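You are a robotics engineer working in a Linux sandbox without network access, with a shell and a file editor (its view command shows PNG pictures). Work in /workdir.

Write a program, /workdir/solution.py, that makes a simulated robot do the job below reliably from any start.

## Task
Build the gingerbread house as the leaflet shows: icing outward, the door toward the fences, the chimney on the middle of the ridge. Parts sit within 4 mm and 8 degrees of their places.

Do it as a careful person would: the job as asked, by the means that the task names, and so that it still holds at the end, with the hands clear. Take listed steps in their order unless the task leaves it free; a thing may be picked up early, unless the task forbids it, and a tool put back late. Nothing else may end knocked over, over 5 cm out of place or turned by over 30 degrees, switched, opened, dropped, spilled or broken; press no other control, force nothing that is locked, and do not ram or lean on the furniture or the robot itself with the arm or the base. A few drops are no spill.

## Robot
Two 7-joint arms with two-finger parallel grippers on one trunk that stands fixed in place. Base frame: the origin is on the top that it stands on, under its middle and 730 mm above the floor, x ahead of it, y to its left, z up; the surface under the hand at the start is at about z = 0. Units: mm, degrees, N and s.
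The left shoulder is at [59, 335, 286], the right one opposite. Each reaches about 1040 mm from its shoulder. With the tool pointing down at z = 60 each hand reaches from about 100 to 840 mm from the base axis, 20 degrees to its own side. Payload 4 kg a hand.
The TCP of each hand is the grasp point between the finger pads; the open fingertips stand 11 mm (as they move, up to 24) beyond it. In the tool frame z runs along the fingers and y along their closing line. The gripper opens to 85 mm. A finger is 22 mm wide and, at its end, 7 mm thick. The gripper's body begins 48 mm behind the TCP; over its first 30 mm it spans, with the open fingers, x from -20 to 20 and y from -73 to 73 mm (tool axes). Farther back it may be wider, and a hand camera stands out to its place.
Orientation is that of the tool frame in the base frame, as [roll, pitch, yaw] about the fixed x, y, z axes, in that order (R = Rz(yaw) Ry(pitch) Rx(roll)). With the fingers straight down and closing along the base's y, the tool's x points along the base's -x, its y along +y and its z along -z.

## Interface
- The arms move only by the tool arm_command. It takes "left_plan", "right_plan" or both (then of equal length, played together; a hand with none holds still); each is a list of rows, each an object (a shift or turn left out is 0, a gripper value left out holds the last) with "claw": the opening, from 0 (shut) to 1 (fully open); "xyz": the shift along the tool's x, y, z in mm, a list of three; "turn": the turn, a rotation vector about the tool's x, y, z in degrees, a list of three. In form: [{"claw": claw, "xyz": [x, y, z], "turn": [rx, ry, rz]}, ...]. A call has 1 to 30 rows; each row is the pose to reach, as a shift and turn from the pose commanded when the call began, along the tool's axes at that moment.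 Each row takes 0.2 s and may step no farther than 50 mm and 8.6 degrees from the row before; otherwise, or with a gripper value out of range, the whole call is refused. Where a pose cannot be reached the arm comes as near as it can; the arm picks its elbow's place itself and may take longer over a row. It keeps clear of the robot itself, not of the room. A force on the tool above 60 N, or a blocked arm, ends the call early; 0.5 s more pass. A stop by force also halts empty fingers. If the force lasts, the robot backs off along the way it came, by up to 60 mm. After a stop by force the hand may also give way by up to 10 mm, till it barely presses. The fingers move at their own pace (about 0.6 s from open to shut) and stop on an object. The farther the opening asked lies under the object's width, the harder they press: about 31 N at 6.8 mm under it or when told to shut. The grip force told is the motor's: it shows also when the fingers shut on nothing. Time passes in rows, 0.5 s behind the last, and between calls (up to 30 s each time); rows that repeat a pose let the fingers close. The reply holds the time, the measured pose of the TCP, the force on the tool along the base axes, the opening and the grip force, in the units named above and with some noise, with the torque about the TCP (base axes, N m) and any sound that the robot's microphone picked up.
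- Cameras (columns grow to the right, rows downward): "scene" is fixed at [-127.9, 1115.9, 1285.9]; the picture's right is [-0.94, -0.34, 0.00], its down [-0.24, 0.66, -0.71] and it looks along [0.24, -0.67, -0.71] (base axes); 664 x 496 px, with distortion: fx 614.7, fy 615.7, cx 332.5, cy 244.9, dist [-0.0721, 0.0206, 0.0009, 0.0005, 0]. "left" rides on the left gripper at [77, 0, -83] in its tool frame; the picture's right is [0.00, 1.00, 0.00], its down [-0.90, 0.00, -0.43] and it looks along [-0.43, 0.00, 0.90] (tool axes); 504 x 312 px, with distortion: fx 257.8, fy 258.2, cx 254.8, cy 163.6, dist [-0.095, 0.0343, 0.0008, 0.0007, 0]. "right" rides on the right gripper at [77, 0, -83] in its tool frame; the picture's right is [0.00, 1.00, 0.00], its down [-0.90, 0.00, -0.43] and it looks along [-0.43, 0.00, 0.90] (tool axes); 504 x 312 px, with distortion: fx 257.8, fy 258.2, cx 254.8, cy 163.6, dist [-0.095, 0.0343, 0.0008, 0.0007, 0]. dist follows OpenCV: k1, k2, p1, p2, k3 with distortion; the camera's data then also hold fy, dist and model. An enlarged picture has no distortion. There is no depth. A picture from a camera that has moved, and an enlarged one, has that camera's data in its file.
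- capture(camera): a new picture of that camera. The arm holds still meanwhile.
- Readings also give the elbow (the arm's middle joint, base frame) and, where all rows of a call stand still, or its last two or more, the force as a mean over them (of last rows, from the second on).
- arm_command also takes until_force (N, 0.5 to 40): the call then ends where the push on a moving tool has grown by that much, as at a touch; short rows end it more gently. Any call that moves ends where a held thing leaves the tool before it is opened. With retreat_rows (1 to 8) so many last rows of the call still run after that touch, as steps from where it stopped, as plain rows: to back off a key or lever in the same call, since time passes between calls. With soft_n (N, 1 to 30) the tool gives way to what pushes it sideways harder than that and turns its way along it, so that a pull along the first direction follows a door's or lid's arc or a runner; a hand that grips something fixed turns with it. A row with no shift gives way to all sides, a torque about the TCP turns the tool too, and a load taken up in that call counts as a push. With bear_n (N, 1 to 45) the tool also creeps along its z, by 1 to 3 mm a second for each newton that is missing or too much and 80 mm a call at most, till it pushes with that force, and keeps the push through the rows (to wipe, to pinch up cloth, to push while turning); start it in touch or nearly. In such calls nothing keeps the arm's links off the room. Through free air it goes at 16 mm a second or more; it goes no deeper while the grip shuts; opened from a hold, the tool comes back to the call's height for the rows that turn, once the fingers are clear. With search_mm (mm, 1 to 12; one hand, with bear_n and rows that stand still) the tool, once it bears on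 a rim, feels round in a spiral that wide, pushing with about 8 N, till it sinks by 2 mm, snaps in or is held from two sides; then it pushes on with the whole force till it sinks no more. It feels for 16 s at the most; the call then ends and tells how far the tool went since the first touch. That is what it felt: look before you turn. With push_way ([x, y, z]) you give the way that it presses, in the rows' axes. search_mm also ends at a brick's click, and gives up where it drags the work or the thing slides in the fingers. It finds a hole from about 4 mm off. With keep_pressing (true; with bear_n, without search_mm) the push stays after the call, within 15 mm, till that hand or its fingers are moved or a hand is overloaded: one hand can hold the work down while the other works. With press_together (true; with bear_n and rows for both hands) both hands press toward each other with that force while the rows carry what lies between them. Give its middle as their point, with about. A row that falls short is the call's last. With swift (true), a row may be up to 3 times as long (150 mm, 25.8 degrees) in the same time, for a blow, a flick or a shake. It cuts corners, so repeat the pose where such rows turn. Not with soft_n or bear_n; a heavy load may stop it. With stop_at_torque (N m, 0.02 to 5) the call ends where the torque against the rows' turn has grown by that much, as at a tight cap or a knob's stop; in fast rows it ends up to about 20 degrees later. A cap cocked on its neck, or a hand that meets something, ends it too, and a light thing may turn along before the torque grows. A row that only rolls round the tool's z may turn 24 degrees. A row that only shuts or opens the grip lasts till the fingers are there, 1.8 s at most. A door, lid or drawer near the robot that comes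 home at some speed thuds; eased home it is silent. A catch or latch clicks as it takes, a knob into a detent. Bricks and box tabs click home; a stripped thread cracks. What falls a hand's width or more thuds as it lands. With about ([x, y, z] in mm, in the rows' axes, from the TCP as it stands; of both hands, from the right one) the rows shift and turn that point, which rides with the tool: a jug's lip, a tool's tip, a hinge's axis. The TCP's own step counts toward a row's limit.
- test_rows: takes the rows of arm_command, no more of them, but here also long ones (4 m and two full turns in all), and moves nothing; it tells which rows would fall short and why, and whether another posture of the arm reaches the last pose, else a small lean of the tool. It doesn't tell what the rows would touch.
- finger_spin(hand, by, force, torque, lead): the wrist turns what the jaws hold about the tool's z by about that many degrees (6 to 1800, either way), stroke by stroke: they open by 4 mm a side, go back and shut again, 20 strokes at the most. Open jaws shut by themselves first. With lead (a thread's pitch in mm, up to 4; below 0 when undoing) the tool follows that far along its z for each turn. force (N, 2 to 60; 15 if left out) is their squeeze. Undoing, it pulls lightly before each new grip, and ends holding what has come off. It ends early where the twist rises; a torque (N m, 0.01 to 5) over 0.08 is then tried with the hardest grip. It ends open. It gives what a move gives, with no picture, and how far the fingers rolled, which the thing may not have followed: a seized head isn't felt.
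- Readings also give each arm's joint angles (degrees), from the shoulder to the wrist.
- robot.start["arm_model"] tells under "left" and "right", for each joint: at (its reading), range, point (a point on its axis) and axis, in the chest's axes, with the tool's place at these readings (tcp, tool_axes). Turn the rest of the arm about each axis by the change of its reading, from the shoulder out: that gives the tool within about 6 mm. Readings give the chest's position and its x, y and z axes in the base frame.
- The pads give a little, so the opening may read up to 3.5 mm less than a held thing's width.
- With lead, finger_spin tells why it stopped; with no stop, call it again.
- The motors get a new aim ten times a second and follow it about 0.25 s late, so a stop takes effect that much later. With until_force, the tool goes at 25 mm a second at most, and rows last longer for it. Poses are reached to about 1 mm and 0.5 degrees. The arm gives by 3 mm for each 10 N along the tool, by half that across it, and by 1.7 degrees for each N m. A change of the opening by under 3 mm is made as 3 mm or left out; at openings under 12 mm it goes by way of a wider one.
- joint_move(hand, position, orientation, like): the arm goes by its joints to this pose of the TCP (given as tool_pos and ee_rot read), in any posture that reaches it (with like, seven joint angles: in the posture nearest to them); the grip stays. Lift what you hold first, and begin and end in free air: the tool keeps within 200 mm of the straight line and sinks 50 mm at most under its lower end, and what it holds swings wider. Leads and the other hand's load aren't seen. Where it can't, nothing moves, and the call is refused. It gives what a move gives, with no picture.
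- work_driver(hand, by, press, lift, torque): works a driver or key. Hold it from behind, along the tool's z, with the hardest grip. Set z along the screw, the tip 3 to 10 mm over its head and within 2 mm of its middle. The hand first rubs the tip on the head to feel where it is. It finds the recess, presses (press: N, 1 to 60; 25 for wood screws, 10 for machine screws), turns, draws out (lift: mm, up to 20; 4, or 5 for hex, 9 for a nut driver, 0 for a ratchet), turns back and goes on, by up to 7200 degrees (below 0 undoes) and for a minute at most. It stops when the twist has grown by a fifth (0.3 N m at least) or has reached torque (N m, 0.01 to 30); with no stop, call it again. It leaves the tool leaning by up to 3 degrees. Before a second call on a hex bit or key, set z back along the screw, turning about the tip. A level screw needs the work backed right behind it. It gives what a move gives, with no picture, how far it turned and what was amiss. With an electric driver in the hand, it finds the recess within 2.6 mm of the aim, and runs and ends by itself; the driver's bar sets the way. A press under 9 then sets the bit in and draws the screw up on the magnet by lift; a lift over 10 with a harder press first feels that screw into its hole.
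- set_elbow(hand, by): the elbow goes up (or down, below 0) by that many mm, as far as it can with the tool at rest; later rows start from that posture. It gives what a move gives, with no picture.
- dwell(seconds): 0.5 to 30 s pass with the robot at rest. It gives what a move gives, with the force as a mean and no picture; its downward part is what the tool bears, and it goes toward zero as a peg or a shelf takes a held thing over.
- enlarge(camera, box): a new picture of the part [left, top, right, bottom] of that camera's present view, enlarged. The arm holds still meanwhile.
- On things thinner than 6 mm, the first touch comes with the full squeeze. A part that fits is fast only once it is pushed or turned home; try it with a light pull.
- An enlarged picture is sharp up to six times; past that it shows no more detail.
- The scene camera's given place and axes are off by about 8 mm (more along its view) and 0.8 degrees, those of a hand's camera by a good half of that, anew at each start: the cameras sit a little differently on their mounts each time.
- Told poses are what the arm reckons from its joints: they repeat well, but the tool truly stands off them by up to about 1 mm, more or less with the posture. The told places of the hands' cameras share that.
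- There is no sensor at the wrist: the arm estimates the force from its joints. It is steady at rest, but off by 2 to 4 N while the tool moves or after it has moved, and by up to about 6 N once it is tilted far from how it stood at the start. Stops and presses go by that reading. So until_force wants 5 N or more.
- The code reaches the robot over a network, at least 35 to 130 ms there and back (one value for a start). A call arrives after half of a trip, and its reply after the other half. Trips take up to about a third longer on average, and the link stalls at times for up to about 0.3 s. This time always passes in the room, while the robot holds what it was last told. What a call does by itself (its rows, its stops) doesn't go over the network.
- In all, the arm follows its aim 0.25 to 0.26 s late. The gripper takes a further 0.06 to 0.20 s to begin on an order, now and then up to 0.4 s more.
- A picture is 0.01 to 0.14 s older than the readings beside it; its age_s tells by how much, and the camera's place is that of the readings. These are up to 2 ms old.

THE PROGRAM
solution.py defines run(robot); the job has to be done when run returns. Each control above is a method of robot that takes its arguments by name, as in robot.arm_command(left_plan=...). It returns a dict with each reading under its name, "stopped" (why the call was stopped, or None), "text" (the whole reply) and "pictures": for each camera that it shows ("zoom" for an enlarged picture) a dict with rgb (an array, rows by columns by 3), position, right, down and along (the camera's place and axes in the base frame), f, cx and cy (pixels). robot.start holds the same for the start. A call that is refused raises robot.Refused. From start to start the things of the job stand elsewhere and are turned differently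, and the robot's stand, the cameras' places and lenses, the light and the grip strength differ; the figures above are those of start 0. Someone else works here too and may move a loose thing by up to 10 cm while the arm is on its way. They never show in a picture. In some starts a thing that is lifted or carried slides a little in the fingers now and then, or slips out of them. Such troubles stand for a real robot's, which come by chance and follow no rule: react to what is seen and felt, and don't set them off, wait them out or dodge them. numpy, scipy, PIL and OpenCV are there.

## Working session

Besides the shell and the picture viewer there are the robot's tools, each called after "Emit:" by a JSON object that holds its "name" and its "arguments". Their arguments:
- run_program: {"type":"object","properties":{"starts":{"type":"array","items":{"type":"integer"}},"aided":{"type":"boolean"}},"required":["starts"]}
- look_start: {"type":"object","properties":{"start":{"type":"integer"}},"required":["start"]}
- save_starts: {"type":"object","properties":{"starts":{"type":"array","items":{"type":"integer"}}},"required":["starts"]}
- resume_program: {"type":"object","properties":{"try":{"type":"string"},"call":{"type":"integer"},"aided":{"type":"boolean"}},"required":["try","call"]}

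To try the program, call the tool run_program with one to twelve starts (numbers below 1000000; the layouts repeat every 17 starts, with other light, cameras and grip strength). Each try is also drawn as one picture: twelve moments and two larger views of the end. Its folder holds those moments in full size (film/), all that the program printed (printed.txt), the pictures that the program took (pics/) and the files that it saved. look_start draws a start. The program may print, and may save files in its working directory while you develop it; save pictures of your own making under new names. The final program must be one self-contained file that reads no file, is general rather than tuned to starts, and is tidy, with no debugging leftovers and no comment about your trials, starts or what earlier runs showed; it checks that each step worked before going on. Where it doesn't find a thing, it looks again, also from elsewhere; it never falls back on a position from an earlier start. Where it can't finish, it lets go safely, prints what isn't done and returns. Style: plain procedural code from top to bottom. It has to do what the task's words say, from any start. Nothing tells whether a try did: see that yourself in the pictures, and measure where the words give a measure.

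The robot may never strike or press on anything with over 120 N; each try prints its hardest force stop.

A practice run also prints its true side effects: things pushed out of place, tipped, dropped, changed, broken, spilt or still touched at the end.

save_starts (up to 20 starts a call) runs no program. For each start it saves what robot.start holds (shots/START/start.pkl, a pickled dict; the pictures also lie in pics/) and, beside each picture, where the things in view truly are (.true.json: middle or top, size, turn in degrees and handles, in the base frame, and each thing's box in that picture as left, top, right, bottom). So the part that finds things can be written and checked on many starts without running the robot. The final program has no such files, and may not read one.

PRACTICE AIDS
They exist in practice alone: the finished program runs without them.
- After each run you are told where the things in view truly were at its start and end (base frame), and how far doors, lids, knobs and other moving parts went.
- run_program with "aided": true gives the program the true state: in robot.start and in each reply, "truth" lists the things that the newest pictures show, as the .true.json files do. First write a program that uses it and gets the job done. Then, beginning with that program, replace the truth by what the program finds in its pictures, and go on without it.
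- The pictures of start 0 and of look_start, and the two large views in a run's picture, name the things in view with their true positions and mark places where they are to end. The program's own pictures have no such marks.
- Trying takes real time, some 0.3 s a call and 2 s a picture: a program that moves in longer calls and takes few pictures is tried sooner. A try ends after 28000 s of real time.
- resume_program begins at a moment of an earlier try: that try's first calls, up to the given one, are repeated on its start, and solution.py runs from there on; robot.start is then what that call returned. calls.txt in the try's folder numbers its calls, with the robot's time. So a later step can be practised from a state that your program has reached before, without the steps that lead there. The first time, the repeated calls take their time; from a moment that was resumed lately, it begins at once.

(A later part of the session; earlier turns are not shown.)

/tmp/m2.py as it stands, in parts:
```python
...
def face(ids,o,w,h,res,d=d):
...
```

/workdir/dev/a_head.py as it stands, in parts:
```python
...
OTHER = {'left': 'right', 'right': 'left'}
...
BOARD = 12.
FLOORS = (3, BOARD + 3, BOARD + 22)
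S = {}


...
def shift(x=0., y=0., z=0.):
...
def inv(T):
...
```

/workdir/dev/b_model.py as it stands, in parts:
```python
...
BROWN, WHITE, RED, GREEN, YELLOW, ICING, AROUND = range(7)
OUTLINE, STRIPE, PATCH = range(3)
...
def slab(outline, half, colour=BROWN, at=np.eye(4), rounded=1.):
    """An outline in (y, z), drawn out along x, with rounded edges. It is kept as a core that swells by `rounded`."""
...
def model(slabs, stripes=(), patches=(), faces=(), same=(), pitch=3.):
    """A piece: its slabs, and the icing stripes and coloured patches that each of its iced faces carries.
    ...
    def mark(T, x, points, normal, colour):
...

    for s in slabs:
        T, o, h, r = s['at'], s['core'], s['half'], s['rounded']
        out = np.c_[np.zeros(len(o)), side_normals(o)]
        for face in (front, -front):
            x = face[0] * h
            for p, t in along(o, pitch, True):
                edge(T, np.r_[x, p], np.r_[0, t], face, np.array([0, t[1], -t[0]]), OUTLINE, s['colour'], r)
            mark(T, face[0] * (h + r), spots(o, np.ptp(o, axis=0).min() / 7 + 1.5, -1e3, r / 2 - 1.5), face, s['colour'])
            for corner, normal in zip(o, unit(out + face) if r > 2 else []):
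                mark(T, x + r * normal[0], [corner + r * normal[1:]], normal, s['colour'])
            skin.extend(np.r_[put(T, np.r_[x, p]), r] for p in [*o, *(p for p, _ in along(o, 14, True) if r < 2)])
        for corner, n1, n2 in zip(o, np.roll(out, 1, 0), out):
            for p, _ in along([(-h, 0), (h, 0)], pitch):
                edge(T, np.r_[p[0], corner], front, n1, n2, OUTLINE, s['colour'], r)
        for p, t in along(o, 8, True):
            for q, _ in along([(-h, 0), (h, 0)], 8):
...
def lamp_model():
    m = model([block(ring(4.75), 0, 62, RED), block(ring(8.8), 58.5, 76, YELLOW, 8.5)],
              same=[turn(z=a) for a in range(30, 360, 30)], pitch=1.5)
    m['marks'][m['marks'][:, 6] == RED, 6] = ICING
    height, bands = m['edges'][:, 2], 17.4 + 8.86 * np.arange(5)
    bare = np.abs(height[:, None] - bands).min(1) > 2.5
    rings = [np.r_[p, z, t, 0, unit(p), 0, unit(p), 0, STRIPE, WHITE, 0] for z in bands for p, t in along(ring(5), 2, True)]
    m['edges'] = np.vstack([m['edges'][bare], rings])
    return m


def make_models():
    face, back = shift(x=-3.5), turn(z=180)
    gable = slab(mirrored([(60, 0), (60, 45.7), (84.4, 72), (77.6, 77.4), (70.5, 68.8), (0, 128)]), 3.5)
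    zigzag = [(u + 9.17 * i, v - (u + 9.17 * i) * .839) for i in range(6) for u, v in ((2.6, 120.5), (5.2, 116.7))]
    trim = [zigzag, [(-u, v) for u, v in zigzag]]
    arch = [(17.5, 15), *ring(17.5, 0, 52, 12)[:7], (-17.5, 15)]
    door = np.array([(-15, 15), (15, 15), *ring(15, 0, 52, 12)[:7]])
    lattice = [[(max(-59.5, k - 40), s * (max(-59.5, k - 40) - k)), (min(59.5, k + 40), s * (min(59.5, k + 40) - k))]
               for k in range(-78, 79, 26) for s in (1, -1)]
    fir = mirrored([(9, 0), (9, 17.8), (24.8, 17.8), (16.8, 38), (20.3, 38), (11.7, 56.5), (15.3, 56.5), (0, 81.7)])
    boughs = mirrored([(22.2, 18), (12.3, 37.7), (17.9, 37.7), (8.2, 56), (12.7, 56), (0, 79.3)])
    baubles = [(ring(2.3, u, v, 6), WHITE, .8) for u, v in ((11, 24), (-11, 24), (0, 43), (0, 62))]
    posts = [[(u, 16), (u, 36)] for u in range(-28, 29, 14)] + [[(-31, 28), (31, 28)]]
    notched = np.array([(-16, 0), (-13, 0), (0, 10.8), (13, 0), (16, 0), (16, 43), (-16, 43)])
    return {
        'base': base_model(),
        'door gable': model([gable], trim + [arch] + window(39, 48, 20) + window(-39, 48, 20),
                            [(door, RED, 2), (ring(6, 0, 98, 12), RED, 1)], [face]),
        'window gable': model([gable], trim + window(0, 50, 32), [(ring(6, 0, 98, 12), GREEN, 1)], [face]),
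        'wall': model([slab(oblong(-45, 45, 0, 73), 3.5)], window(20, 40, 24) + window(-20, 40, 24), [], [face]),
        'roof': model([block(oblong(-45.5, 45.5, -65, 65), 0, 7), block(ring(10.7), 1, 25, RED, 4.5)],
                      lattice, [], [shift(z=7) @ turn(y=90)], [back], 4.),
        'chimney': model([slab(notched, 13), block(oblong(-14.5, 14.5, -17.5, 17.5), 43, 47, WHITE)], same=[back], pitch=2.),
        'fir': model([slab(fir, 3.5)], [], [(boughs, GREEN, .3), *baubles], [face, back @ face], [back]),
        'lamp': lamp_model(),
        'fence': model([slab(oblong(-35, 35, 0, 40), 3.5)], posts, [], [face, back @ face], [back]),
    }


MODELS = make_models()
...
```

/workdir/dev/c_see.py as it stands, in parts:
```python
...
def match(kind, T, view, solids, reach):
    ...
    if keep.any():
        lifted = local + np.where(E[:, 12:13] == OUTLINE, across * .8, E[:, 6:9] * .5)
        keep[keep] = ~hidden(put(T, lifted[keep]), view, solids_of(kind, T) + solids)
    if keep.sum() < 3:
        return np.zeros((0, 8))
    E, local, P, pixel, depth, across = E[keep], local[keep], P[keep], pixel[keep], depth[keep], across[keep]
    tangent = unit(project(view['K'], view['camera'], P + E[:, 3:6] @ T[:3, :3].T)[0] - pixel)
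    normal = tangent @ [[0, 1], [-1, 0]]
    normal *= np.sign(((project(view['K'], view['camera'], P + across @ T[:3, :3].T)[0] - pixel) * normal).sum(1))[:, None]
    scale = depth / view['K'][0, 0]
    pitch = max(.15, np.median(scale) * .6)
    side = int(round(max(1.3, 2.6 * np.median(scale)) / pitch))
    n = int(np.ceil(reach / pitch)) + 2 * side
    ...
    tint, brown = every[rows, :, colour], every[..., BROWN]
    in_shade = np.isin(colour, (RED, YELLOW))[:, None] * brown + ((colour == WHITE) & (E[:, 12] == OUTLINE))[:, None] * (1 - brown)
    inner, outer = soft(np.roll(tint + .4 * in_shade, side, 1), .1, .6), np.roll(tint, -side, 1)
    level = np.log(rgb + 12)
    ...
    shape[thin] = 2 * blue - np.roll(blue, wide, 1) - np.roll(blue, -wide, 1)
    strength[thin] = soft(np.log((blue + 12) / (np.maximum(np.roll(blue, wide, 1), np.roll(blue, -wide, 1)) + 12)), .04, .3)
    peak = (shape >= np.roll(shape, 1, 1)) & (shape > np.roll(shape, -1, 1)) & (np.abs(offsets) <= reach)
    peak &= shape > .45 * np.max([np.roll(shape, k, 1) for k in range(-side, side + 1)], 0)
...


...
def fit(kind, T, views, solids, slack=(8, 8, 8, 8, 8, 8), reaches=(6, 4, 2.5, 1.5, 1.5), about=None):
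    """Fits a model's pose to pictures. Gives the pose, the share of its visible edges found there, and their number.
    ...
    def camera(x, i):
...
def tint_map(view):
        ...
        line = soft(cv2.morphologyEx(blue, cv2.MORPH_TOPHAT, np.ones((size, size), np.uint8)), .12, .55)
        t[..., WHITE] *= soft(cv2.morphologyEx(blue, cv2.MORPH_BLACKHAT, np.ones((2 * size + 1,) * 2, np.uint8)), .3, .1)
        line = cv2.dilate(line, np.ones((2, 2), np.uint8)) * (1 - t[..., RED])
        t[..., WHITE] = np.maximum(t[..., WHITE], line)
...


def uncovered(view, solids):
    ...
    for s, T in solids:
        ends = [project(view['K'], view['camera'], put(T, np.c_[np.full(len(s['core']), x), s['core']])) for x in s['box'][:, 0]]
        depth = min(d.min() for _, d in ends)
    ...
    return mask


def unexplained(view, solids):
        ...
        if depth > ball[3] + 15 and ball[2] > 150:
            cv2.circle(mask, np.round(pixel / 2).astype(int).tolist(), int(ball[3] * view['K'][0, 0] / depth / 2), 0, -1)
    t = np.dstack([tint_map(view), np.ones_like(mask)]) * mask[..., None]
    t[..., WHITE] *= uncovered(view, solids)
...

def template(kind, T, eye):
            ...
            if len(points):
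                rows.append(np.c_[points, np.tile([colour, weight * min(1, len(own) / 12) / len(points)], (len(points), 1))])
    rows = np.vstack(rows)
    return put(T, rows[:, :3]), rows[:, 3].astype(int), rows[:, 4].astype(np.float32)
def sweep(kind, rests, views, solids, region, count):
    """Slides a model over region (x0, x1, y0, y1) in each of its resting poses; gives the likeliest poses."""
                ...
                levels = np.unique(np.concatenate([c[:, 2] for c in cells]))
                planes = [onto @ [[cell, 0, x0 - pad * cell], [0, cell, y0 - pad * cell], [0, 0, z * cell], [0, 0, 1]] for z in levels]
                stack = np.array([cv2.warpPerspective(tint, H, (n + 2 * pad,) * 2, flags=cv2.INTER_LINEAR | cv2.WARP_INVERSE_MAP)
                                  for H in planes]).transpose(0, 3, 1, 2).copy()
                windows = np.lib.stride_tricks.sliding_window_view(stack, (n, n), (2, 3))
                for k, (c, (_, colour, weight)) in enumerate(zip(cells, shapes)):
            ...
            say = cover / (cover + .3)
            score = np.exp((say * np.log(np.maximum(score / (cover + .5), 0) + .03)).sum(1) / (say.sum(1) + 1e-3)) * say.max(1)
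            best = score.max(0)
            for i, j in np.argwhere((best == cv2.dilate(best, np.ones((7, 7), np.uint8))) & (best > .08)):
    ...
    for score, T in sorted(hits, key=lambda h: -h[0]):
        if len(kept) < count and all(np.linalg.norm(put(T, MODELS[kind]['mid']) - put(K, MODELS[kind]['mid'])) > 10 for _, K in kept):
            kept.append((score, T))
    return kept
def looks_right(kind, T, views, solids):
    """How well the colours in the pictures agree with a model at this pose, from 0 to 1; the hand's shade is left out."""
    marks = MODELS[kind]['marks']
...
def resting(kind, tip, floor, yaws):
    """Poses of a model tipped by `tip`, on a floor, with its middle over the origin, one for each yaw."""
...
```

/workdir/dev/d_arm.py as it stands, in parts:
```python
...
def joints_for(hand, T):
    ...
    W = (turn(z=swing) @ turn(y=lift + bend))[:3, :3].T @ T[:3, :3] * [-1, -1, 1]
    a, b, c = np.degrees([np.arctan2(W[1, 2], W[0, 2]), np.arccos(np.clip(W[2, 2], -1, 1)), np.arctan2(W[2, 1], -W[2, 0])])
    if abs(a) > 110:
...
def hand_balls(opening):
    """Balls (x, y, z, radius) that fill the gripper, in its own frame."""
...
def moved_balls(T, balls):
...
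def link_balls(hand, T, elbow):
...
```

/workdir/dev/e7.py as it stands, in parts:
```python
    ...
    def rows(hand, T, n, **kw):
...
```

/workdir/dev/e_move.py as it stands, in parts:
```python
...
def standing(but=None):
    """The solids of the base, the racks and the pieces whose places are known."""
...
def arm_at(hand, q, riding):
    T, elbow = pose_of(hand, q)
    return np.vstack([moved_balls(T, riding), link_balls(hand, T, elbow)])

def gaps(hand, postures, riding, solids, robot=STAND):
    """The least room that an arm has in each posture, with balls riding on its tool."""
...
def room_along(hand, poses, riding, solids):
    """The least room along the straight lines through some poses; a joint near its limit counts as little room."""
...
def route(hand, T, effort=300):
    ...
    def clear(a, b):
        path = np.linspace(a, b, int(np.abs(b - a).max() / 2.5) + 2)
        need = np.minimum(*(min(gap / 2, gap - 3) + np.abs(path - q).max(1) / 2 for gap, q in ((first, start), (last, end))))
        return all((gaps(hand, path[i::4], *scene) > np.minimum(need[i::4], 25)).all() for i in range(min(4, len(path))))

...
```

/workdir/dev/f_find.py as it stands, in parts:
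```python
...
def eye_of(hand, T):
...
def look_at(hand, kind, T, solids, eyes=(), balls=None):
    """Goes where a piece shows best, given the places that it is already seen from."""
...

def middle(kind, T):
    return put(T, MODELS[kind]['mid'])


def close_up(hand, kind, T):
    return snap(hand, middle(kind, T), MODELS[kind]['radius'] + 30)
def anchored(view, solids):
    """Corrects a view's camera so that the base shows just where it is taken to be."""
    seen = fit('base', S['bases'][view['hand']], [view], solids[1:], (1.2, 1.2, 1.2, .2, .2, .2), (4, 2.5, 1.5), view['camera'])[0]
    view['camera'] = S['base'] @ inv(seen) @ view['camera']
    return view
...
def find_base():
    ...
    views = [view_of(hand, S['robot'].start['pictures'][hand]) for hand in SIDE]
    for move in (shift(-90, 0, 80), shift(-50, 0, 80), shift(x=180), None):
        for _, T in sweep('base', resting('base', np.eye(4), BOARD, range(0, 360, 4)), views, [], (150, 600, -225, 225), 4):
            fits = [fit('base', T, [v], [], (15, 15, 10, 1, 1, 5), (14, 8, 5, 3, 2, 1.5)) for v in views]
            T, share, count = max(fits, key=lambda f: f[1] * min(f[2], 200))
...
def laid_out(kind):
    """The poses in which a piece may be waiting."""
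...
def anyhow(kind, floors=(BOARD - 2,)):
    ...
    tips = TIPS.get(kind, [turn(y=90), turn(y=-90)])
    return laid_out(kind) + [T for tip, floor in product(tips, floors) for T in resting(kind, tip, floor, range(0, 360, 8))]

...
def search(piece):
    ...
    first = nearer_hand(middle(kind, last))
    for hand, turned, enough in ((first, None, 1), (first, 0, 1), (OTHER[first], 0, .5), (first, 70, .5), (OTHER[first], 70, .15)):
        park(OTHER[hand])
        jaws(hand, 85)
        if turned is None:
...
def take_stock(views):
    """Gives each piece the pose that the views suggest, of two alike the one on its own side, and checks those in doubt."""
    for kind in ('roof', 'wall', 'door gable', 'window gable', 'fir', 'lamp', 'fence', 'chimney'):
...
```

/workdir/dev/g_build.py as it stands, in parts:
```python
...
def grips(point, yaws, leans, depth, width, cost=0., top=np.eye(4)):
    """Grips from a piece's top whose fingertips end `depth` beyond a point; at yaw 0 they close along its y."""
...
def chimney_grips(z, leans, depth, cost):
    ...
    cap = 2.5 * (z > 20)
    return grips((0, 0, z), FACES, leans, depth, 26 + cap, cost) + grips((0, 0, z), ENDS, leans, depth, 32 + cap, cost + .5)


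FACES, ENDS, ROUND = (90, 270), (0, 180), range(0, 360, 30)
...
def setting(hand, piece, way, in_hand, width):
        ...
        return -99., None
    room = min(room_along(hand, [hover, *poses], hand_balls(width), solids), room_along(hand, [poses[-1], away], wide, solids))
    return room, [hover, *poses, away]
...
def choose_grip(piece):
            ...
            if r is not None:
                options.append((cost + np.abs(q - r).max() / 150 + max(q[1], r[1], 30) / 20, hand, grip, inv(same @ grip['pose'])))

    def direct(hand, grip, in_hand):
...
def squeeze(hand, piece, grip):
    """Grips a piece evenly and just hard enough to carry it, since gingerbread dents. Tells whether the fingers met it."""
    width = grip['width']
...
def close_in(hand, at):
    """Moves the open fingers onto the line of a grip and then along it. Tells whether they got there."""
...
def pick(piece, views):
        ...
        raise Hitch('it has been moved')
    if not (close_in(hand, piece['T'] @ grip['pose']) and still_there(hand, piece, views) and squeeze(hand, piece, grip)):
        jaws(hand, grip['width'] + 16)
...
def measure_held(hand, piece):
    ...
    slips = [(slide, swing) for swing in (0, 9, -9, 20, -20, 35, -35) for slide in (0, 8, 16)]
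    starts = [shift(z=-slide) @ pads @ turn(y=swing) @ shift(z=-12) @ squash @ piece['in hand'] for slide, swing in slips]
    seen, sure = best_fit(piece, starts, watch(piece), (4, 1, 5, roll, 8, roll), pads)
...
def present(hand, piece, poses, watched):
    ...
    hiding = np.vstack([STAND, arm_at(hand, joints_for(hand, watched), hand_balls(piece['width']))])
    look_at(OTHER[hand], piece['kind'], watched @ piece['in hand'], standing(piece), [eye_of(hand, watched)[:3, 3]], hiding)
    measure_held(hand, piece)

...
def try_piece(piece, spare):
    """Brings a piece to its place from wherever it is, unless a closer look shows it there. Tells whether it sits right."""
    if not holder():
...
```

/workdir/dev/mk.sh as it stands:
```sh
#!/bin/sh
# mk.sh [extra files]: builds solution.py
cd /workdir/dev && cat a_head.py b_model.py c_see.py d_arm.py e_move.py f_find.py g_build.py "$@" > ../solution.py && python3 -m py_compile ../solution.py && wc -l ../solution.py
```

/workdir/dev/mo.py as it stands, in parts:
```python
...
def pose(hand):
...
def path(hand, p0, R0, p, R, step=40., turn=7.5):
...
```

View /tmp/m.png

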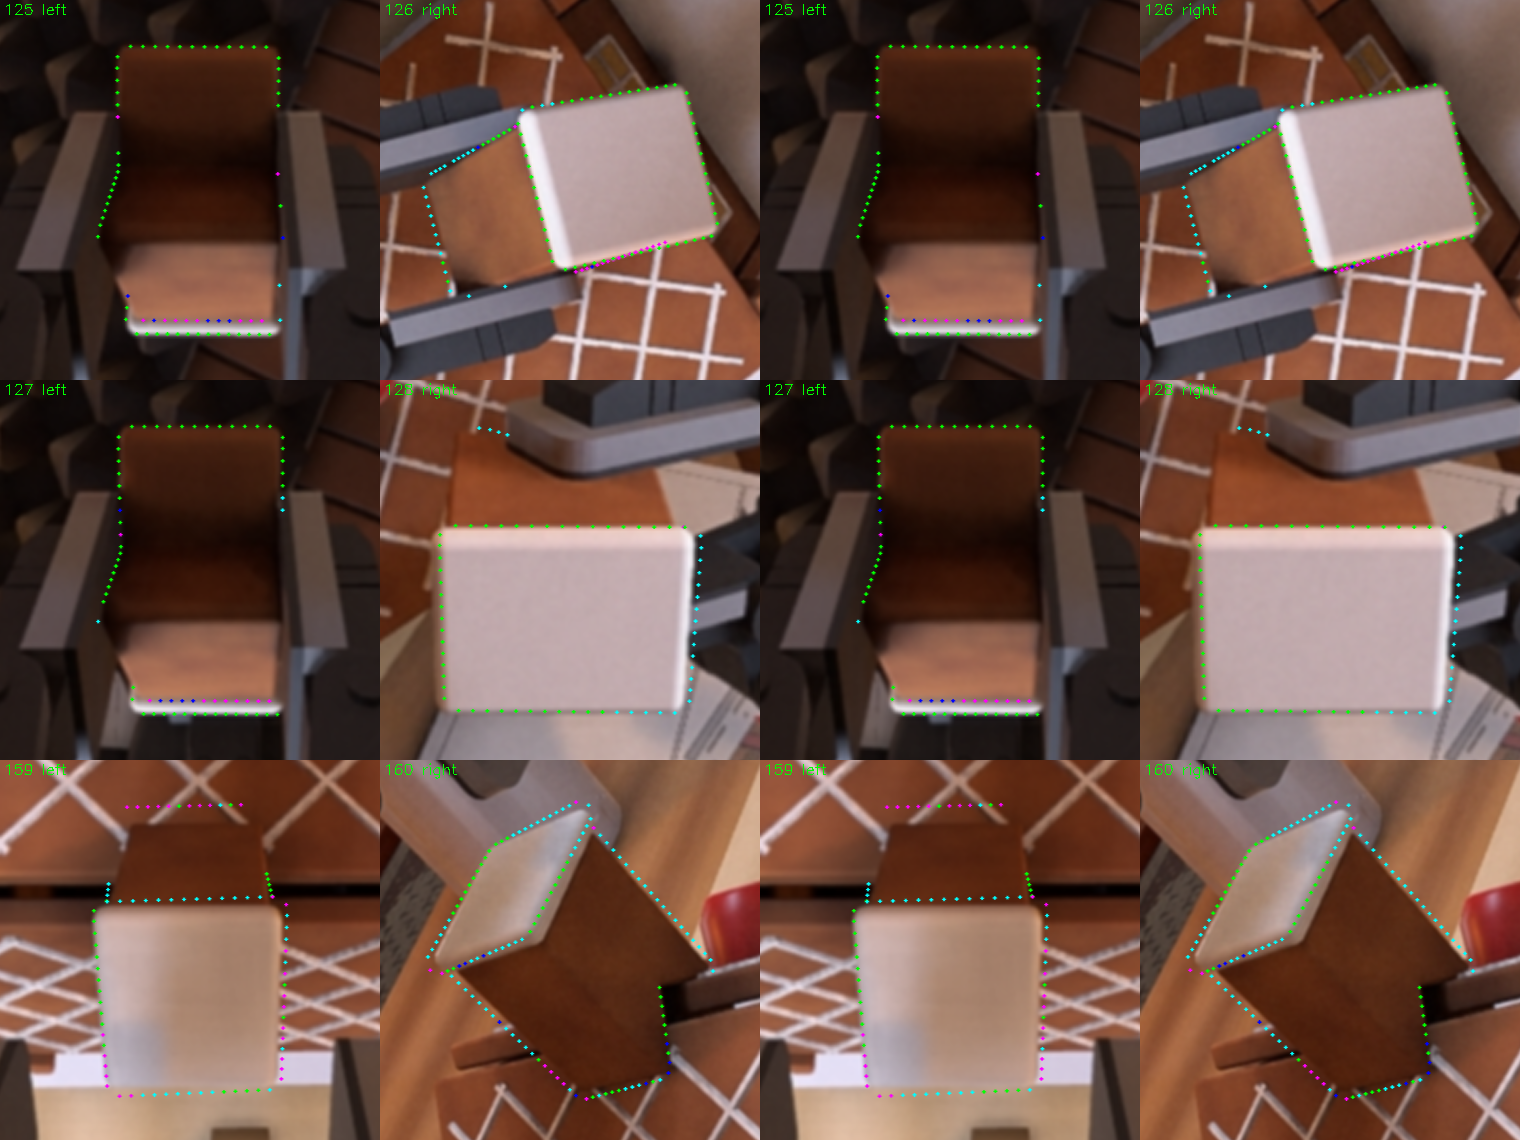

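```bash
cd /workdir && for r in 018 020 028 029 032; do python3 dev/rep.py $r; done | grep -o "[a-z ]*\[[0-9]*\] it \(slipped\|has been moved\)" | sed 's/\[[0-9]*\]//' | sed 's/^ *//' | sort | uniq -c; for r in 018 020 028 029 032; do ls -d runs/${r}_* ; done | wc -l; for r in 018 020 028 029 032; do python3 dev/rep.py $r; done | grep slipped | cut -c1-16 | tr '\n' ' '
```

```text
      8 chimney it has been moved
      2 chimney it slipped
      2 left roof it has been moved
      5 left roof it slipped
      1 left wall it slipped
      1 right roof it has been moved
      2 right roof it slipped
52
018_start41  832 020_start81  876 020_start105  90 020_start145  85 020_start169  99 028_start169  60 032_start169 108 032_start244  98 
```

```bash
cd /workdir && sed -n '45,82p' dev/c_see.py; awk 'length>125' dev/[a-g]_*.py | wc -l; python3 -m pyflakes --version 2>&1 | head -1
```

```text
                     soft(red + warm, .2, .08) * soft(r + g + b, 150, 260),
                     candy * lit, soft(red, .04, -.05) * soft(warm, .12, .22) * lit,
                     sour * soft(red, .02, .06) * soft(red, .32, .2)], -1)


def solids_of(kind, T):
    return [(s, T @ s['at']) for s in MODELS[kind]['slabs']]


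def hidden(points, view, solids):
    """Which points the solids or the robot hide from the camera."""
    eye = view['camera'][:3, 3]
    reach = np.linalg.norm(eye - points, axis=1)
    rays = (eye - points) / reach[:, None]
    to = view['balls'][:, :3] - points[:, None]
    t = np.einsum('nbk,nk->nb', to, rays)
    out = ((t > 0) & (t < reach[:, None]) & ((to * to).sum(-1) - t * t < view['balls'][:, 3] ** 2)).any(1)
    for s, T in solids:
        p, d = put(inv(T), points), rays @ T[:3, :3]
        ends = (s['box'][:, None] - p) / np.where(np.abs(d) < 1e-6, 1e-6, d)
        near, far = np.maximum(ends.min(0).max(1), 0), np.minimum(ends.max(0).min(1), reach)
        i = np.flatnonzero((far - near > .3) & ~out)
        if len(i):
            t = near[i, None] + (far - near)[i, None] * np.linspace(.05, .95, 8)
            q = (p[i, None] + d[i, None] * t[..., None]).reshape(-1, 3)
            out[i] = (slab_gap(s, q).reshape(len(i), -1) < -.15).any(1)
    return out


def facing_edges(kind, eye):
    """The model's edges that show from eye, their places and the way that leads out across each."""
    E = MODELS[kind]['edges']
    sight = unit(eye - E[:, :3])
    f1, f2 = (sight * E[:, 6:9]).sum(1), (sight * E[:, 9:12]).sum(1)
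    keep = np.where(E[:, 12] == OUTLINE, f1 * f2 < 0, f1 > .25) & (np.abs((sight * E[:, 3:6]).sum(1)) < .9)
    E = E[keep]
    across = unit(np.cross(sight[keep], E[:, 3:6]))
    outward = E[:, 9:12] + E[:, 6:9] * (E[:, 12:13] == OUTLINE)
10
python3.13: No module named pyflakes
```

```bash
cd /workdir && dev/mk.sh && python3 - <<'E'
import ast,collections
src=open('solution.py').read(); t=ast.parse(src)
loads=collections.Counter(n.id for n in ast.walk(t) if isinstance(n,ast.Name) and isinstance(n.ctx,ast.Load))
for n in t.body:
    names=[]
    if isinstance(n,(ast.FunctionDef,ast.ClassDef)): names=[n.name]
    elif isinstance(n,ast.Assign): names=[x.id for tg in n.targets for x in ast.walk(tg) if isinstance(x,ast.Name)]
    elif isinstance(n,(ast.Import,ast.ImportFrom)): names=[a.asname or a.name for a in n.names]
    for k in names:
        if not loads[k]: print('unused',k)
for f in ast.walk(t):
    if isinstance(f,ast.FunctionDef):
        st={n.id for n in ast.walk(f) if isinstance(n,ast.Name) and isinstance(n.ctx,ast.Store)}|{a.arg for a in f.args.args}
        ld={n.id for n in ast.walk(f) if isinstance(n,ast.Name) and isinstance(n.ctx,ast.Load)}
        if st-ld-{'_'}: print(f.name,'unused locals',st-ld-{'_'})
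for i,l in enumerate(src.split('\n'),1):
    if len(l)>120: print(i,len(l),l.strip()[:60])
E
grep -n "#" solution.py | cut -c1-140; grep -n -i "trial\|start [0-9]\|truth\|open(" solution.py
```

```text
1766 ../solution.py
unused run
175 121 mark(T, face[0] * (h + r), spots(o, np.ptp(o, axis=0).min() 
242 124 rings = [np.r_[p, z, t, 0, unit(p), 0, unit(p), 0, STRIPE, W
269 125 'chimney': model([slab(notched, 13), block(oblong(-14.5, 14.
385 123 normal *= np.sign(((project(view['K'], view['camera'], P + a
397 131 in_shade = np.isin(colour, (RED, YELLOW))[:, None] * brown +
411 124 strength[thin] = soft(np.log((blue + 12) / (np.maximum(np.ro
501 121 t[..., WHITE] *= soft(cv2.morphologyEx(blue, cv2.MORPH_BLACK
513 129 ends = [project(view['K'], view['camera'], put(T, np.c_[np.f
528 121 cv2.circle(mask, np.round(pixel / 2).astype(int).tolist(), i
548 125 rows.append(np.c_[points, np.tile([colour, weight * min(1, l
571 135 planes = [onto @ [[cell, 0, x0 - pad * cell], [0, cell, y0 -
572 129 stack = np.array([cv2.warpPerspective(tint, H, (n + 2 * pad,
584 127 score = np.exp((say * np.log(np.maximum(score / (cover + .5)
590 134 if len(kept) < count and all(np.linalg.norm(put(T, MODELS[ki
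596 122 """How well the colours in the pictures agree with a model a
657 123 a, b, c = np.degrees([np.arctan2(W[1, 2], W[0, 2]), np.arcco
711 123 return np.vstack([moved_balls(T, hand_balls(r[hand + '_openi
832 125 need = np.minimum(*(min(gap / 2, gap - 3) + np.abs(path - q)
833 121 return all((gaps(hand, path[i::4], *scene) > np.minimum(need
1036 131 seen = fit('base', S['bases'][view['hand']], [view], solids[
1072 124 for _, T in sweep('base', resting('base', np.eye(4), BOARD, 
1130 124 return laid_out(kind) + [T for tip, floor in product(tips, f
1205 131 for hand, turned, enough in ((first, None, 1), (first, 0, 1)
1237 124 """Gives each piece the pose that the views suggest, of two 
1275 124 return grips((0, 0, z), FACES, leans, depth, 26 + cap, cost)
1338 127 room = min(room_along(hand, [hover, *poses], hand_balls(widt
1414 131 options.append((cost + np.abs(q - r).max() / 150 + max(q[1],
1431 123 """Grips a piece evenly and just hard enough to carry it, si
1497 122 if not (close_in(hand, piece['T'] @ grip['pose']) and still_
1516 122 starts = [shift(z=-slide) @ pads @ turn(y=swing) @ shift(z=-
1530 124 look_at(OTHER[hand], piece['kind'], watched @ piece['in hand
1703 124 """Brings a piece to its place from wherever it is, unless a
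32:# ---------------------------------------------------------------- poses
80:# ---------------------------------------------------------------- models
282:# ---------------------------------------------------------------- pictures
623:# ---------------------------------------------------------------- the arms
720:# ---------------------------------------------------------------- room to move
861:# ---------------------------------------------------------------- moving
953:# ---------------------------------------------------------------- looking
1066:# ---------------------------------------------------------------- finding
1252:# ---------------------------------------------------------------- grips and ways
1296:# The last poses on the way into place, as shifts and turns from it. A wall goes down between the gables at a slant.
1300:# For plates, candy and blocks: the width up to which a row holds, the force that is enough, and the mm to try.
1428:# ---------------------------------------------------------------- handling
1656:# ---------------------------------------------------------------- the job
```

```bash
cd /workdir && cp solution.py /tmp/before.py && mkdir -p dev/bak1 && cp dev/[a-g]_*.py dev/bak1/ && python3 - <<'E'
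import glob
files={f:open(f).read() for f in ['dev/a_head.py','dev/b_model.py','dev/c_see.py','dev/d_arm.py','dev/e_move.py','dev/f_find.py','dev/g_build.py']}
def rep(a,b):
    hits=[f for f,s in files.items() if a in s]
    assert len(hits)==1 and files[hits[0]].count(a)==1,(a,hits)
    files[hits[0]]=files[hits[0]].replace(a,b)
def wrap(line_part, at, indent):
    """break the line that holds line_part just before `at`"""
    hits=[(f,l) for f,s in files.items() for l in s.split('\n') if line_part in l]
    assert len(hits)==1,(line_part,len(hits))
    f,l=hits[0]; i=l.rindex(at)
    col=l.index(indent)+len(indent) if isinstance(indent,str) else indent
    files[f]=files[f].replace(l,l[:i].rstrip()+'\n'+' '*col+l[i:])
def doc(name,text):
    hits=[(f,l) for f,s in files.items() for l in s.split('\n') if l.startswith('def '+name+'(')]
    assert len(hits)==1,name
    f,l=hits[0]; assert '"""' not in files[f].split(l+'\n')[1].split('\n')[0],name
    files[f]=files[f].replace(l+'\n',l+'\n    """'+text+'"""\n')
wrap("mark(T, face[0] * (h + r), spots","face, s['colour'])","mark(")
wrap("rings = [np.r_[p, z, t","for z in bands","rings = [")
wrap("'chimney': model([slab(notched","same=[back]","model(")
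rep("""    normal *= np.sign(((project(view['K'], view['camera'], P + across @ T[:3, :3].T)[0] - pixel) * normal).sum(1))[:, None]
""","""    outward = project(view['K'], view['camera'], P + across @ T[:3, :3].T)[0] - pixel
    normal *= np.sign((outward * normal).sum(1))[:, None]
""")
rep("""    in_shade = np.isin(colour, (RED, YELLOW))[:, None] * brown + ((colour == WHITE) & (E[:, 12] == OUTLINE))[:, None] * (1 - brown)
""","""    in_shade = (np.isin(colour, (RED, YELLOW))[:, None] * brown
                + ((colour == WHITE) & (E[:, 12] == OUTLINE))[:, None] * (1 - brown))
""")
rep("""    strength[thin] = soft(np.log((blue + 12) / (np.maximum(np.roll(blue, wide, 1), np.roll(blue, -wide, 1)) + 12)), .04, .3)
""","""    beside = np.maximum(np.roll(blue, wide, 1), np.roll(blue, -wide, 1))
    strength[thin] = soft(np.log((blue + 12) / (beside + 12)), .04, .3)
""")
rep("""        t[..., WHITE] *= soft(cv2.morphologyEx(blue, cv2.MORPH_BLACKHAT, np.ones((2 * size + 1,) * 2, np.uint8)), .3, .1)
""","""        darker = cv2.morphologyEx(blue, cv2.MORPH_BLACKHAT, np.ones((2 * size + 1,) * 2, np.uint8))
        t[..., WHITE] *= soft(darker, .3, .1)
""")
wrap("ends = [project(view['K']","for x in s['box']","ends = [")
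rep("""            cv2.circle(mask, np.round(pixel / 2).astype(int).tolist(), int(ball[3] * view['K'][0, 0] / depth / 2), 0, -1)
""","""            radius = int(ball[3] * view['K'][0, 0] / depth / 2)
            cv2.circle(mask, np.round(pixel / 2).astype(int).tolist(), radius, 0, -1)
""")
rep("""                rows.append(np.c_[points, np.tile([colour, weight * min(1, len(own) / 12) / len(points)], (len(points), 1))])
""","""                each = weight * min(1, len(own) / 12) / len(points)
                rows.append(np.c_[points, np.tile([colour, each], (len(points), 1))])
""")
wrap("planes = [onto @","for z in levels","planes = [")
rep("""                stack = np.array([cv2.warpPerspective(tint, H, (n + 2 * pad,) * 2, flags=cv2.INTER_LINEAR | cv2.WARP_INVERSE_MAP)
                                  for H in planes]).transpose(0, 3, 1, 2).copy()
""","""                size, flags = (n + 2 * pad,) * 2, cv2.INTER_LINEAR | cv2.WARP_INVERSE_MAP
                stack = np.array([cv2.warpPerspective(tint, H, size, flags=flags) for H in planes])
                stack = stack.transpose(0, 3, 1, 2).copy()
""")
rep("""            score = np.exp((say * np.log(np.maximum(score / (cover + .5), 0) + .03)).sum(1) / (say.sum(1) + 1e-3)) * say.max(1)
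""","""            votes = say * np.log(np.maximum(score / (cover + .5), 0) + .03)
            score = np.exp(votes.sum(1) / (say.sum(1) + 1e-3)) * say.max(1)
""")
rep("""        if len(kept) < count and all(np.linalg.norm(put(T, MODELS[kind]['mid']) - put(K, MODELS[kind]['mid'])) > 10 for _, K in kept):
""","""        if len(kept) < count and all(np.linalg.norm(middle(kind, T) - middle(kind, K)) > 10 for _, K in kept):
""")
rep('''def middle(kind, T):
    return put(T, MODELS[kind]['mid'])


''','')
rep('''def hidden(points, view, solids):''','''def middle(kind, T):
    return put(T, MODELS[kind]['mid'])


def hidden(points, view, solids):''')
rep("How well the colours in the pictures agree with a model at this pose, from 0 to 1; the hand's shade is left out.","How well the pictures' colours agree with a model at this pose, from 0 to 1; the hand's shade is left out.")
wrap("a, b, c = np.degrees([np.arctan2(W","np.arctan2(W[2, 1]","np.degrees([")
wrap("return np.vstack([moved_balls(T, hand_balls(r[hand","link_balls(","np.vstack([")
wrap("need = np.minimum(*(min(gap","for gap, q in","np.minimum(*(")
wrap("return all((gaps(hand, path[i::4]","for i in range","return all(")
rep("""    seen = fit('base', S['bases'][view['hand']], [view], solids[1:], (1.2, 1.2, 1.2, .2, .2, .2), (4, 2.5, 1.5), view['camera'])[0]
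""","""    slack = 1.2, 1.2, 1.2, .2, .2, .2
    seen = fit('base', S['bases'][view['hand']], [view], solids[1:], slack, (4, 2.5, 1.5), view['camera'])[0]
""")
rep("""    for move in (shift(-90, 0, 80), shift(-50, 0, 80), shift(x=180), None):
        for _, T in sweep('base', resting('base', np.eye(4), BOARD, range(0, 360, 4)), views, [], (150, 600, -225, 225), 4):
""","""    rests = resting('base', np.eye(4), BOARD, range(0, 360, 4))
    for move in (shift(-90, 0, 80), shift(-50, 0, 80), shift(x=180), None):
        for _, T in sweep('base', rests, views, [], (150, 600, -225, 225), 4):
""")
wrap("return laid_out(kind) + [T for tip","for T in resting","+ [")
rep("""    for hand, turned, enough in ((first, None, 1), (first, 0, 1), (OTHER[first], 0, .5), (first, 70, .5), (OTHER[first], 70, .15)):
""","""    for hand, turned, enough in ((first, None, 1), (first, 0, 1), (OTHER[first], 0, .5), (first, 70, .5),
                                 (OTHER[first], 70, .15)):
""")
rep("Gives each piece the pose that the views suggest, of two alike the one on its own side, and checks those in doubt.","Gives each piece the pose that the views suggest, of two alike the one on its side; checks those in doubt.")
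rep("""    return grips((0, 0, z), FACES, leans, depth, 26 + cap, cost) + grips((0, 0, z), ENDS, leans, depth, 32 + cap, cost + .5)
""","""    return (grips((0, 0, z), FACES, leans, depth, 26 + cap, cost)
            + grips((0, 0, z), ENDS, leans, depth, 32 + cap, cost + .5))
""")
wrap("room = min(room_along(hand, [hover","room_along(hand, [poses[-1]","room = min(")
rep("""                options.append((cost + np.abs(q - r).max() / 150 + max(q[1], r[1], 30) / 20, hand, grip, inv(same @ grip['pose'])))
""","""                effort = cost + np.abs(q - r).max() / 150 + max(q[1], r[1], 30) / 20
                options.append((effort, hand, grip, inv(same @ grip['pose'])))
""")
rep("Grips a piece evenly and just hard enough to carry it, since gingerbread dents. Tells whether the fingers met it.","Grips a piece evenly and just hard enough to carry it, as gingerbread dents. Tells whether the fingers met it.")
wrap("if not (close_in(hand, piece['T'] @ grip['pose']) and still_there","and squeeze(",12)
wrap("starts = [shift(z=-slide)","for slide, swing in slips","starts = [")
rep("""    look_at(OTHER[hand], piece['kind'], watched @ piece['in hand'], standing(piece), [eye_of(hand, watched)[:3, 3]], hiding)
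""","""    own_eye = eye_of(hand, watched)[:3, 3]
    look_at(OTHER[hand], piece['kind'], watched @ piece['in hand'], standing(piece), [own_eye], hiding)
""")
rep("Brings a piece to its place from wherever it is, unless a closer look shows it there. Tells whether it sits right.","Brings a piece to its place, unless a closer look shows it there already. Tells whether it sits right.")
rep("FLOORS = (3, BOARD + 3, BOARD + 22)\nS = {}\n","FLOORS = (3, BOARD + 3, BOARD + 22)\nS = {}  # what is known so far: the robot's readings, the cameras' corrections, the base and the pieces\n")
rep("\n\n\n\n# ---------------------------------------------------------------- room to move","\n\n\n# ---------------------------------------------------------------- room to move") if any("\n\n\n\n# ---------------------------------------------------------------- room to move" in s for s in files.values()) else None
for n,t in dict(
 put="Points, given in the frame T, in the frame that T is given in.",
 step_of="The pose for a shift and a turn, given as six numbers.",
 window="The icing lines of a window: its frame and its cross.",
 base_model="The white base; its frame lies in the middle of its top, and its edges are its border and the rims of its slots.",
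 lamp_model="The striped candy post with its yellow ball.",
 make_models="The models by their kinds; a standing piece has its frame in the middle of its foot.",
 project="The pixels and depths of points in a camera.",
 soft="Goes from 0 at low to 1 at high.",
 white_balance="Takes the colour cast of a hand's camera from the white top of the base.",
 tool="The measured pose of a hand's TCP.",
 fingertip="How far the fingertips stand beyond the TCP.",
 arm_balls="Balls that fill an arm as it stands.",
 ball_gap="How far each ball stays from some others.",
 solid_gap="How far each ball stays from some solids, up to 50 mm.",
 riding_on="Balls for a gripper and what it holds, in the tool's frame.",
 legs="Splits a way through postures into legs of at most 100 degrees.",
 travel="Takes a hand to a pose by a free way, and the other hand out of that way if need be.",
 work_space="The region (x0, x1, y0, y1) around the base in which pieces are sought.",
 swept="Balls for the room that a gripper needs to draw back from a pose.",
 holder="The hand that holds a piece, or None.",
 get_bearings="Finds the base, calibrates both hand cameras on it, and finds the pieces.",
 run="Builds the four walls and inspects them, then builds the rest and inspects it all, mending what is amiss.",
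).items(): doc(n,t)
for f,s in files.items(): open(f,'w').write(s)
E
dev/mk.sh && awk 'length>120{print FILENAME":"FNR": "length}' solution.py; python3 - <<'E'
import re
s=open('/workdir/solution.py').read()
print([s[:m.start()].count('\n') for m in re.finditer(r'\n\n\n\n',s)], [s[:m.start()].count('\n') for m in re.finditer(r'[^\n]\n\n?# -----',s)])
E
diff <(python3 -c "import ast;print(ast.unparse(ast.parse(open('/tmp/before.py').read())))" | grep -v '"""') <(python3 -c "import ast;print(ast.unparse(ast.parse(open('/workdir/solution.py').read())))"| grep -v '"""') | cut -c1-210
```

```text
1815 ../solution.py
solution.py:222: 122
[746] []
246a247,249
> def middle(kind, T):
>     return put(T, MODELS[kind]['mid'])
> 
292c295,296
<     normal *= np.sign(((project(view['K'], view['camera'], P + across @ T[:3, :3].T)[0] - pixel) * normal).sum(1))[:, None]
---
>     outward = project(view['K'], view['camera'], P + across @ T[:3, :3].T)[0] - pixel
>     normal *= np.sign((outward * normal).sum(1))[:, None]
318c322,323
<     strength[thin] = soft(np.log((blue + 12) / (np.maximum(np.roll(blue, wide, 1), np.roll(blue, -wide, 1)) + 12)), 0.04, 0.3)
---
>     beside = np.maximum(np.roll(blue, wide, 1), np.roll(blue, -wide, 1))
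>     strength[thin] = soft(np.log((blue + 12) / (beside + 12)), 0.04, 0.3)
393c398,399
<         t[..., WHITE] *= soft(cv2.morphologyEx(blue, cv2.MORPH_BLACKHAT, np.ones((2 * size + 1,) * 2, np.uint8)), 0.3, 0.1)
---
>         darker = cv2.morphologyEx(blue, cv2.MORPH_BLACKHAT, np.ones((2 * size + 1,) * 2, np.uint8))
>         t[..., WHITE] *= soft(darker, 0.3, 0.1)
416c422,423
<             cv2.circle(mask, np.round(pixel / 2).astype(int).tolist(), int(ball[3] * view['K'][0, 0] / depth / 2), 0, -1)
---
>             radius = int(ball[3] * view['K'][0, 0] / depth / 2)
>             cv2.circle(mask, np.round(pixel / 2).astype(int).tolist(), radius, 0, -1)
434c441,442
<                 rows.append(np.c_[points, np.tile([colour, weight * min(1, len(own) / 12) / len(points)], (len(points), 1))])
---
>                 each = weight * min(1, len(own) / 12) / len(points)
>                 rows.append(np.c_[points, np.tile([colour, each], (len(points), 1))])
456c464,466
<                 stack = np.array([cv2.warpPerspective(tint, H, (n + 2 * pad,) * 2, flags=cv2.INTER_LINEAR | cv2.WARP_INVERSE_MAP) for H in planes]).transpose(0, 3, 1, 2).copy()
---
>                 size, flags = ((n + 2 * pad,) * 2, cv2.INTER_LINEAR | cv2.WARP_INVERSE_MAP)
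>                 stack = np.array([cv2.warpPerspective(tint, H, size, flags=flags) for H in planes])
>                 stack = stack.transpose(0, 3, 1, 2).copy()
467c477,478
<             score = np.exp((say * np.log(np.maximum(score / (cover + 0.5), 0) + 0.03)).sum(1) / (say.sum(1) + 0.001)) * say.max(1)
---
>             votes = say * np.log(np.maximum(score / (cover + 0.5), 0) + 0.03)
>             score = np.exp(votes.sum(1) / (say.sum(1) + 0.001)) * say.max(1)
473c484
<         if len(kept) < count and all((np.linalg.norm(put(T, MODELS[kind]['mid']) - put(K, MODELS[kind]['mid'])) > 10 for _, K in kept)):
---
>         if len(kept) < count and all((np.linalg.norm(middle(kind, T) - middle(kind, K)) > 10 for _, K in kept)):
818,820d828
< def middle(kind, T):
<     return put(T, MODELS[kind]['mid'])
< 
825c833,834
<     seen = fit('base', S['bases'][view['hand']], [view], solids[1:], (1.2, 1.2, 1.2, 0.2, 0.2, 0.2), (4, 2.5, 1.5), view['camera'])[0]
---
>     slack = (1.2, 1.2, 1.2, 0.2, 0.2, 0.2)
>     seen = fit('base', S['bases'][view['hand']], [view], solids[1:], slack, (4, 2.5, 1.5), view['camera'])[0]
849a859
>     rests = resting('base', np.eye(4), BOARD, range(0, 360, 4))
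851c861
<         for _, T in sweep('base', resting('base', np.eye(4), BOARD, range(0, 360, 4)), views, [], (150, 600, -225, 225), 4):
---
>         for _, T in sweep('base', rests, views, [], (150, 600, -225, 225), 4):
1111c1121,1122
<                 options.append((cost + np.abs(q - r).max() / 150 + max(q[1], r[1], 30) / 20, hand, grip, inv(same @ grip['pose'])))
---
>                 effort = cost + np.abs(q - r).max() / 150 + max(q[1], r[1], 30) / 20
>                 options.append((effort, hand, grip, inv(same @ grip['pose'])))
1206c1217,1218
<     look_at(OTHER[hand], piece['kind'], watched @ piece['in hand'], standing(piece), [eye_of(hand, watched)[:3, 3]], hiding)
---
>     own_eye = eye_of(hand, watched)[:3, 3]
>     look_at(OTHER[hand], piece['kind'], watched @ piece['in hand'], standing(piece), [own_eye], hiding)
```

```bash
cd /workdir && python3 - <<'E'
s=open('dev/b_model.py').read()
s=s.replace("The white base; its frame lies in the middle of its top, and its edges are its border and the rims of its slots.","The white base; its frame lies in the middle of its top, and its edges are its border and its slots' rims.")
open('dev/b_model.py','w').write(s)
s=open('dev/d_arm.py').read().rstrip('\n')+'\n'; open('dev/d_arm.py','w').write(s)
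s='\n\n'+open('dev/e_move.py').read().lstrip('\n'); open('dev/e_move.py','w').write(s)
E
dev/mk.sh && awk 'length>120' solution.py | wc -l; python3 -c "
import re;s=open('/workdir/solution.py').read();print(len(re.findall(r'\n\n\n\n',s)))
exec(s);print(list(MODELS))"; md5sum solution.py; cp solution.py dev/final_v1.py
```

```text
1814 ../solution.py
0
0
['base', 'door gable', 'window gable', 'wall', 'roof', 'chimney', 'fir', 'lamp', 'fence']
bbcdd73823fdbcf4b6c828387f7c3fb1  solution.py
```

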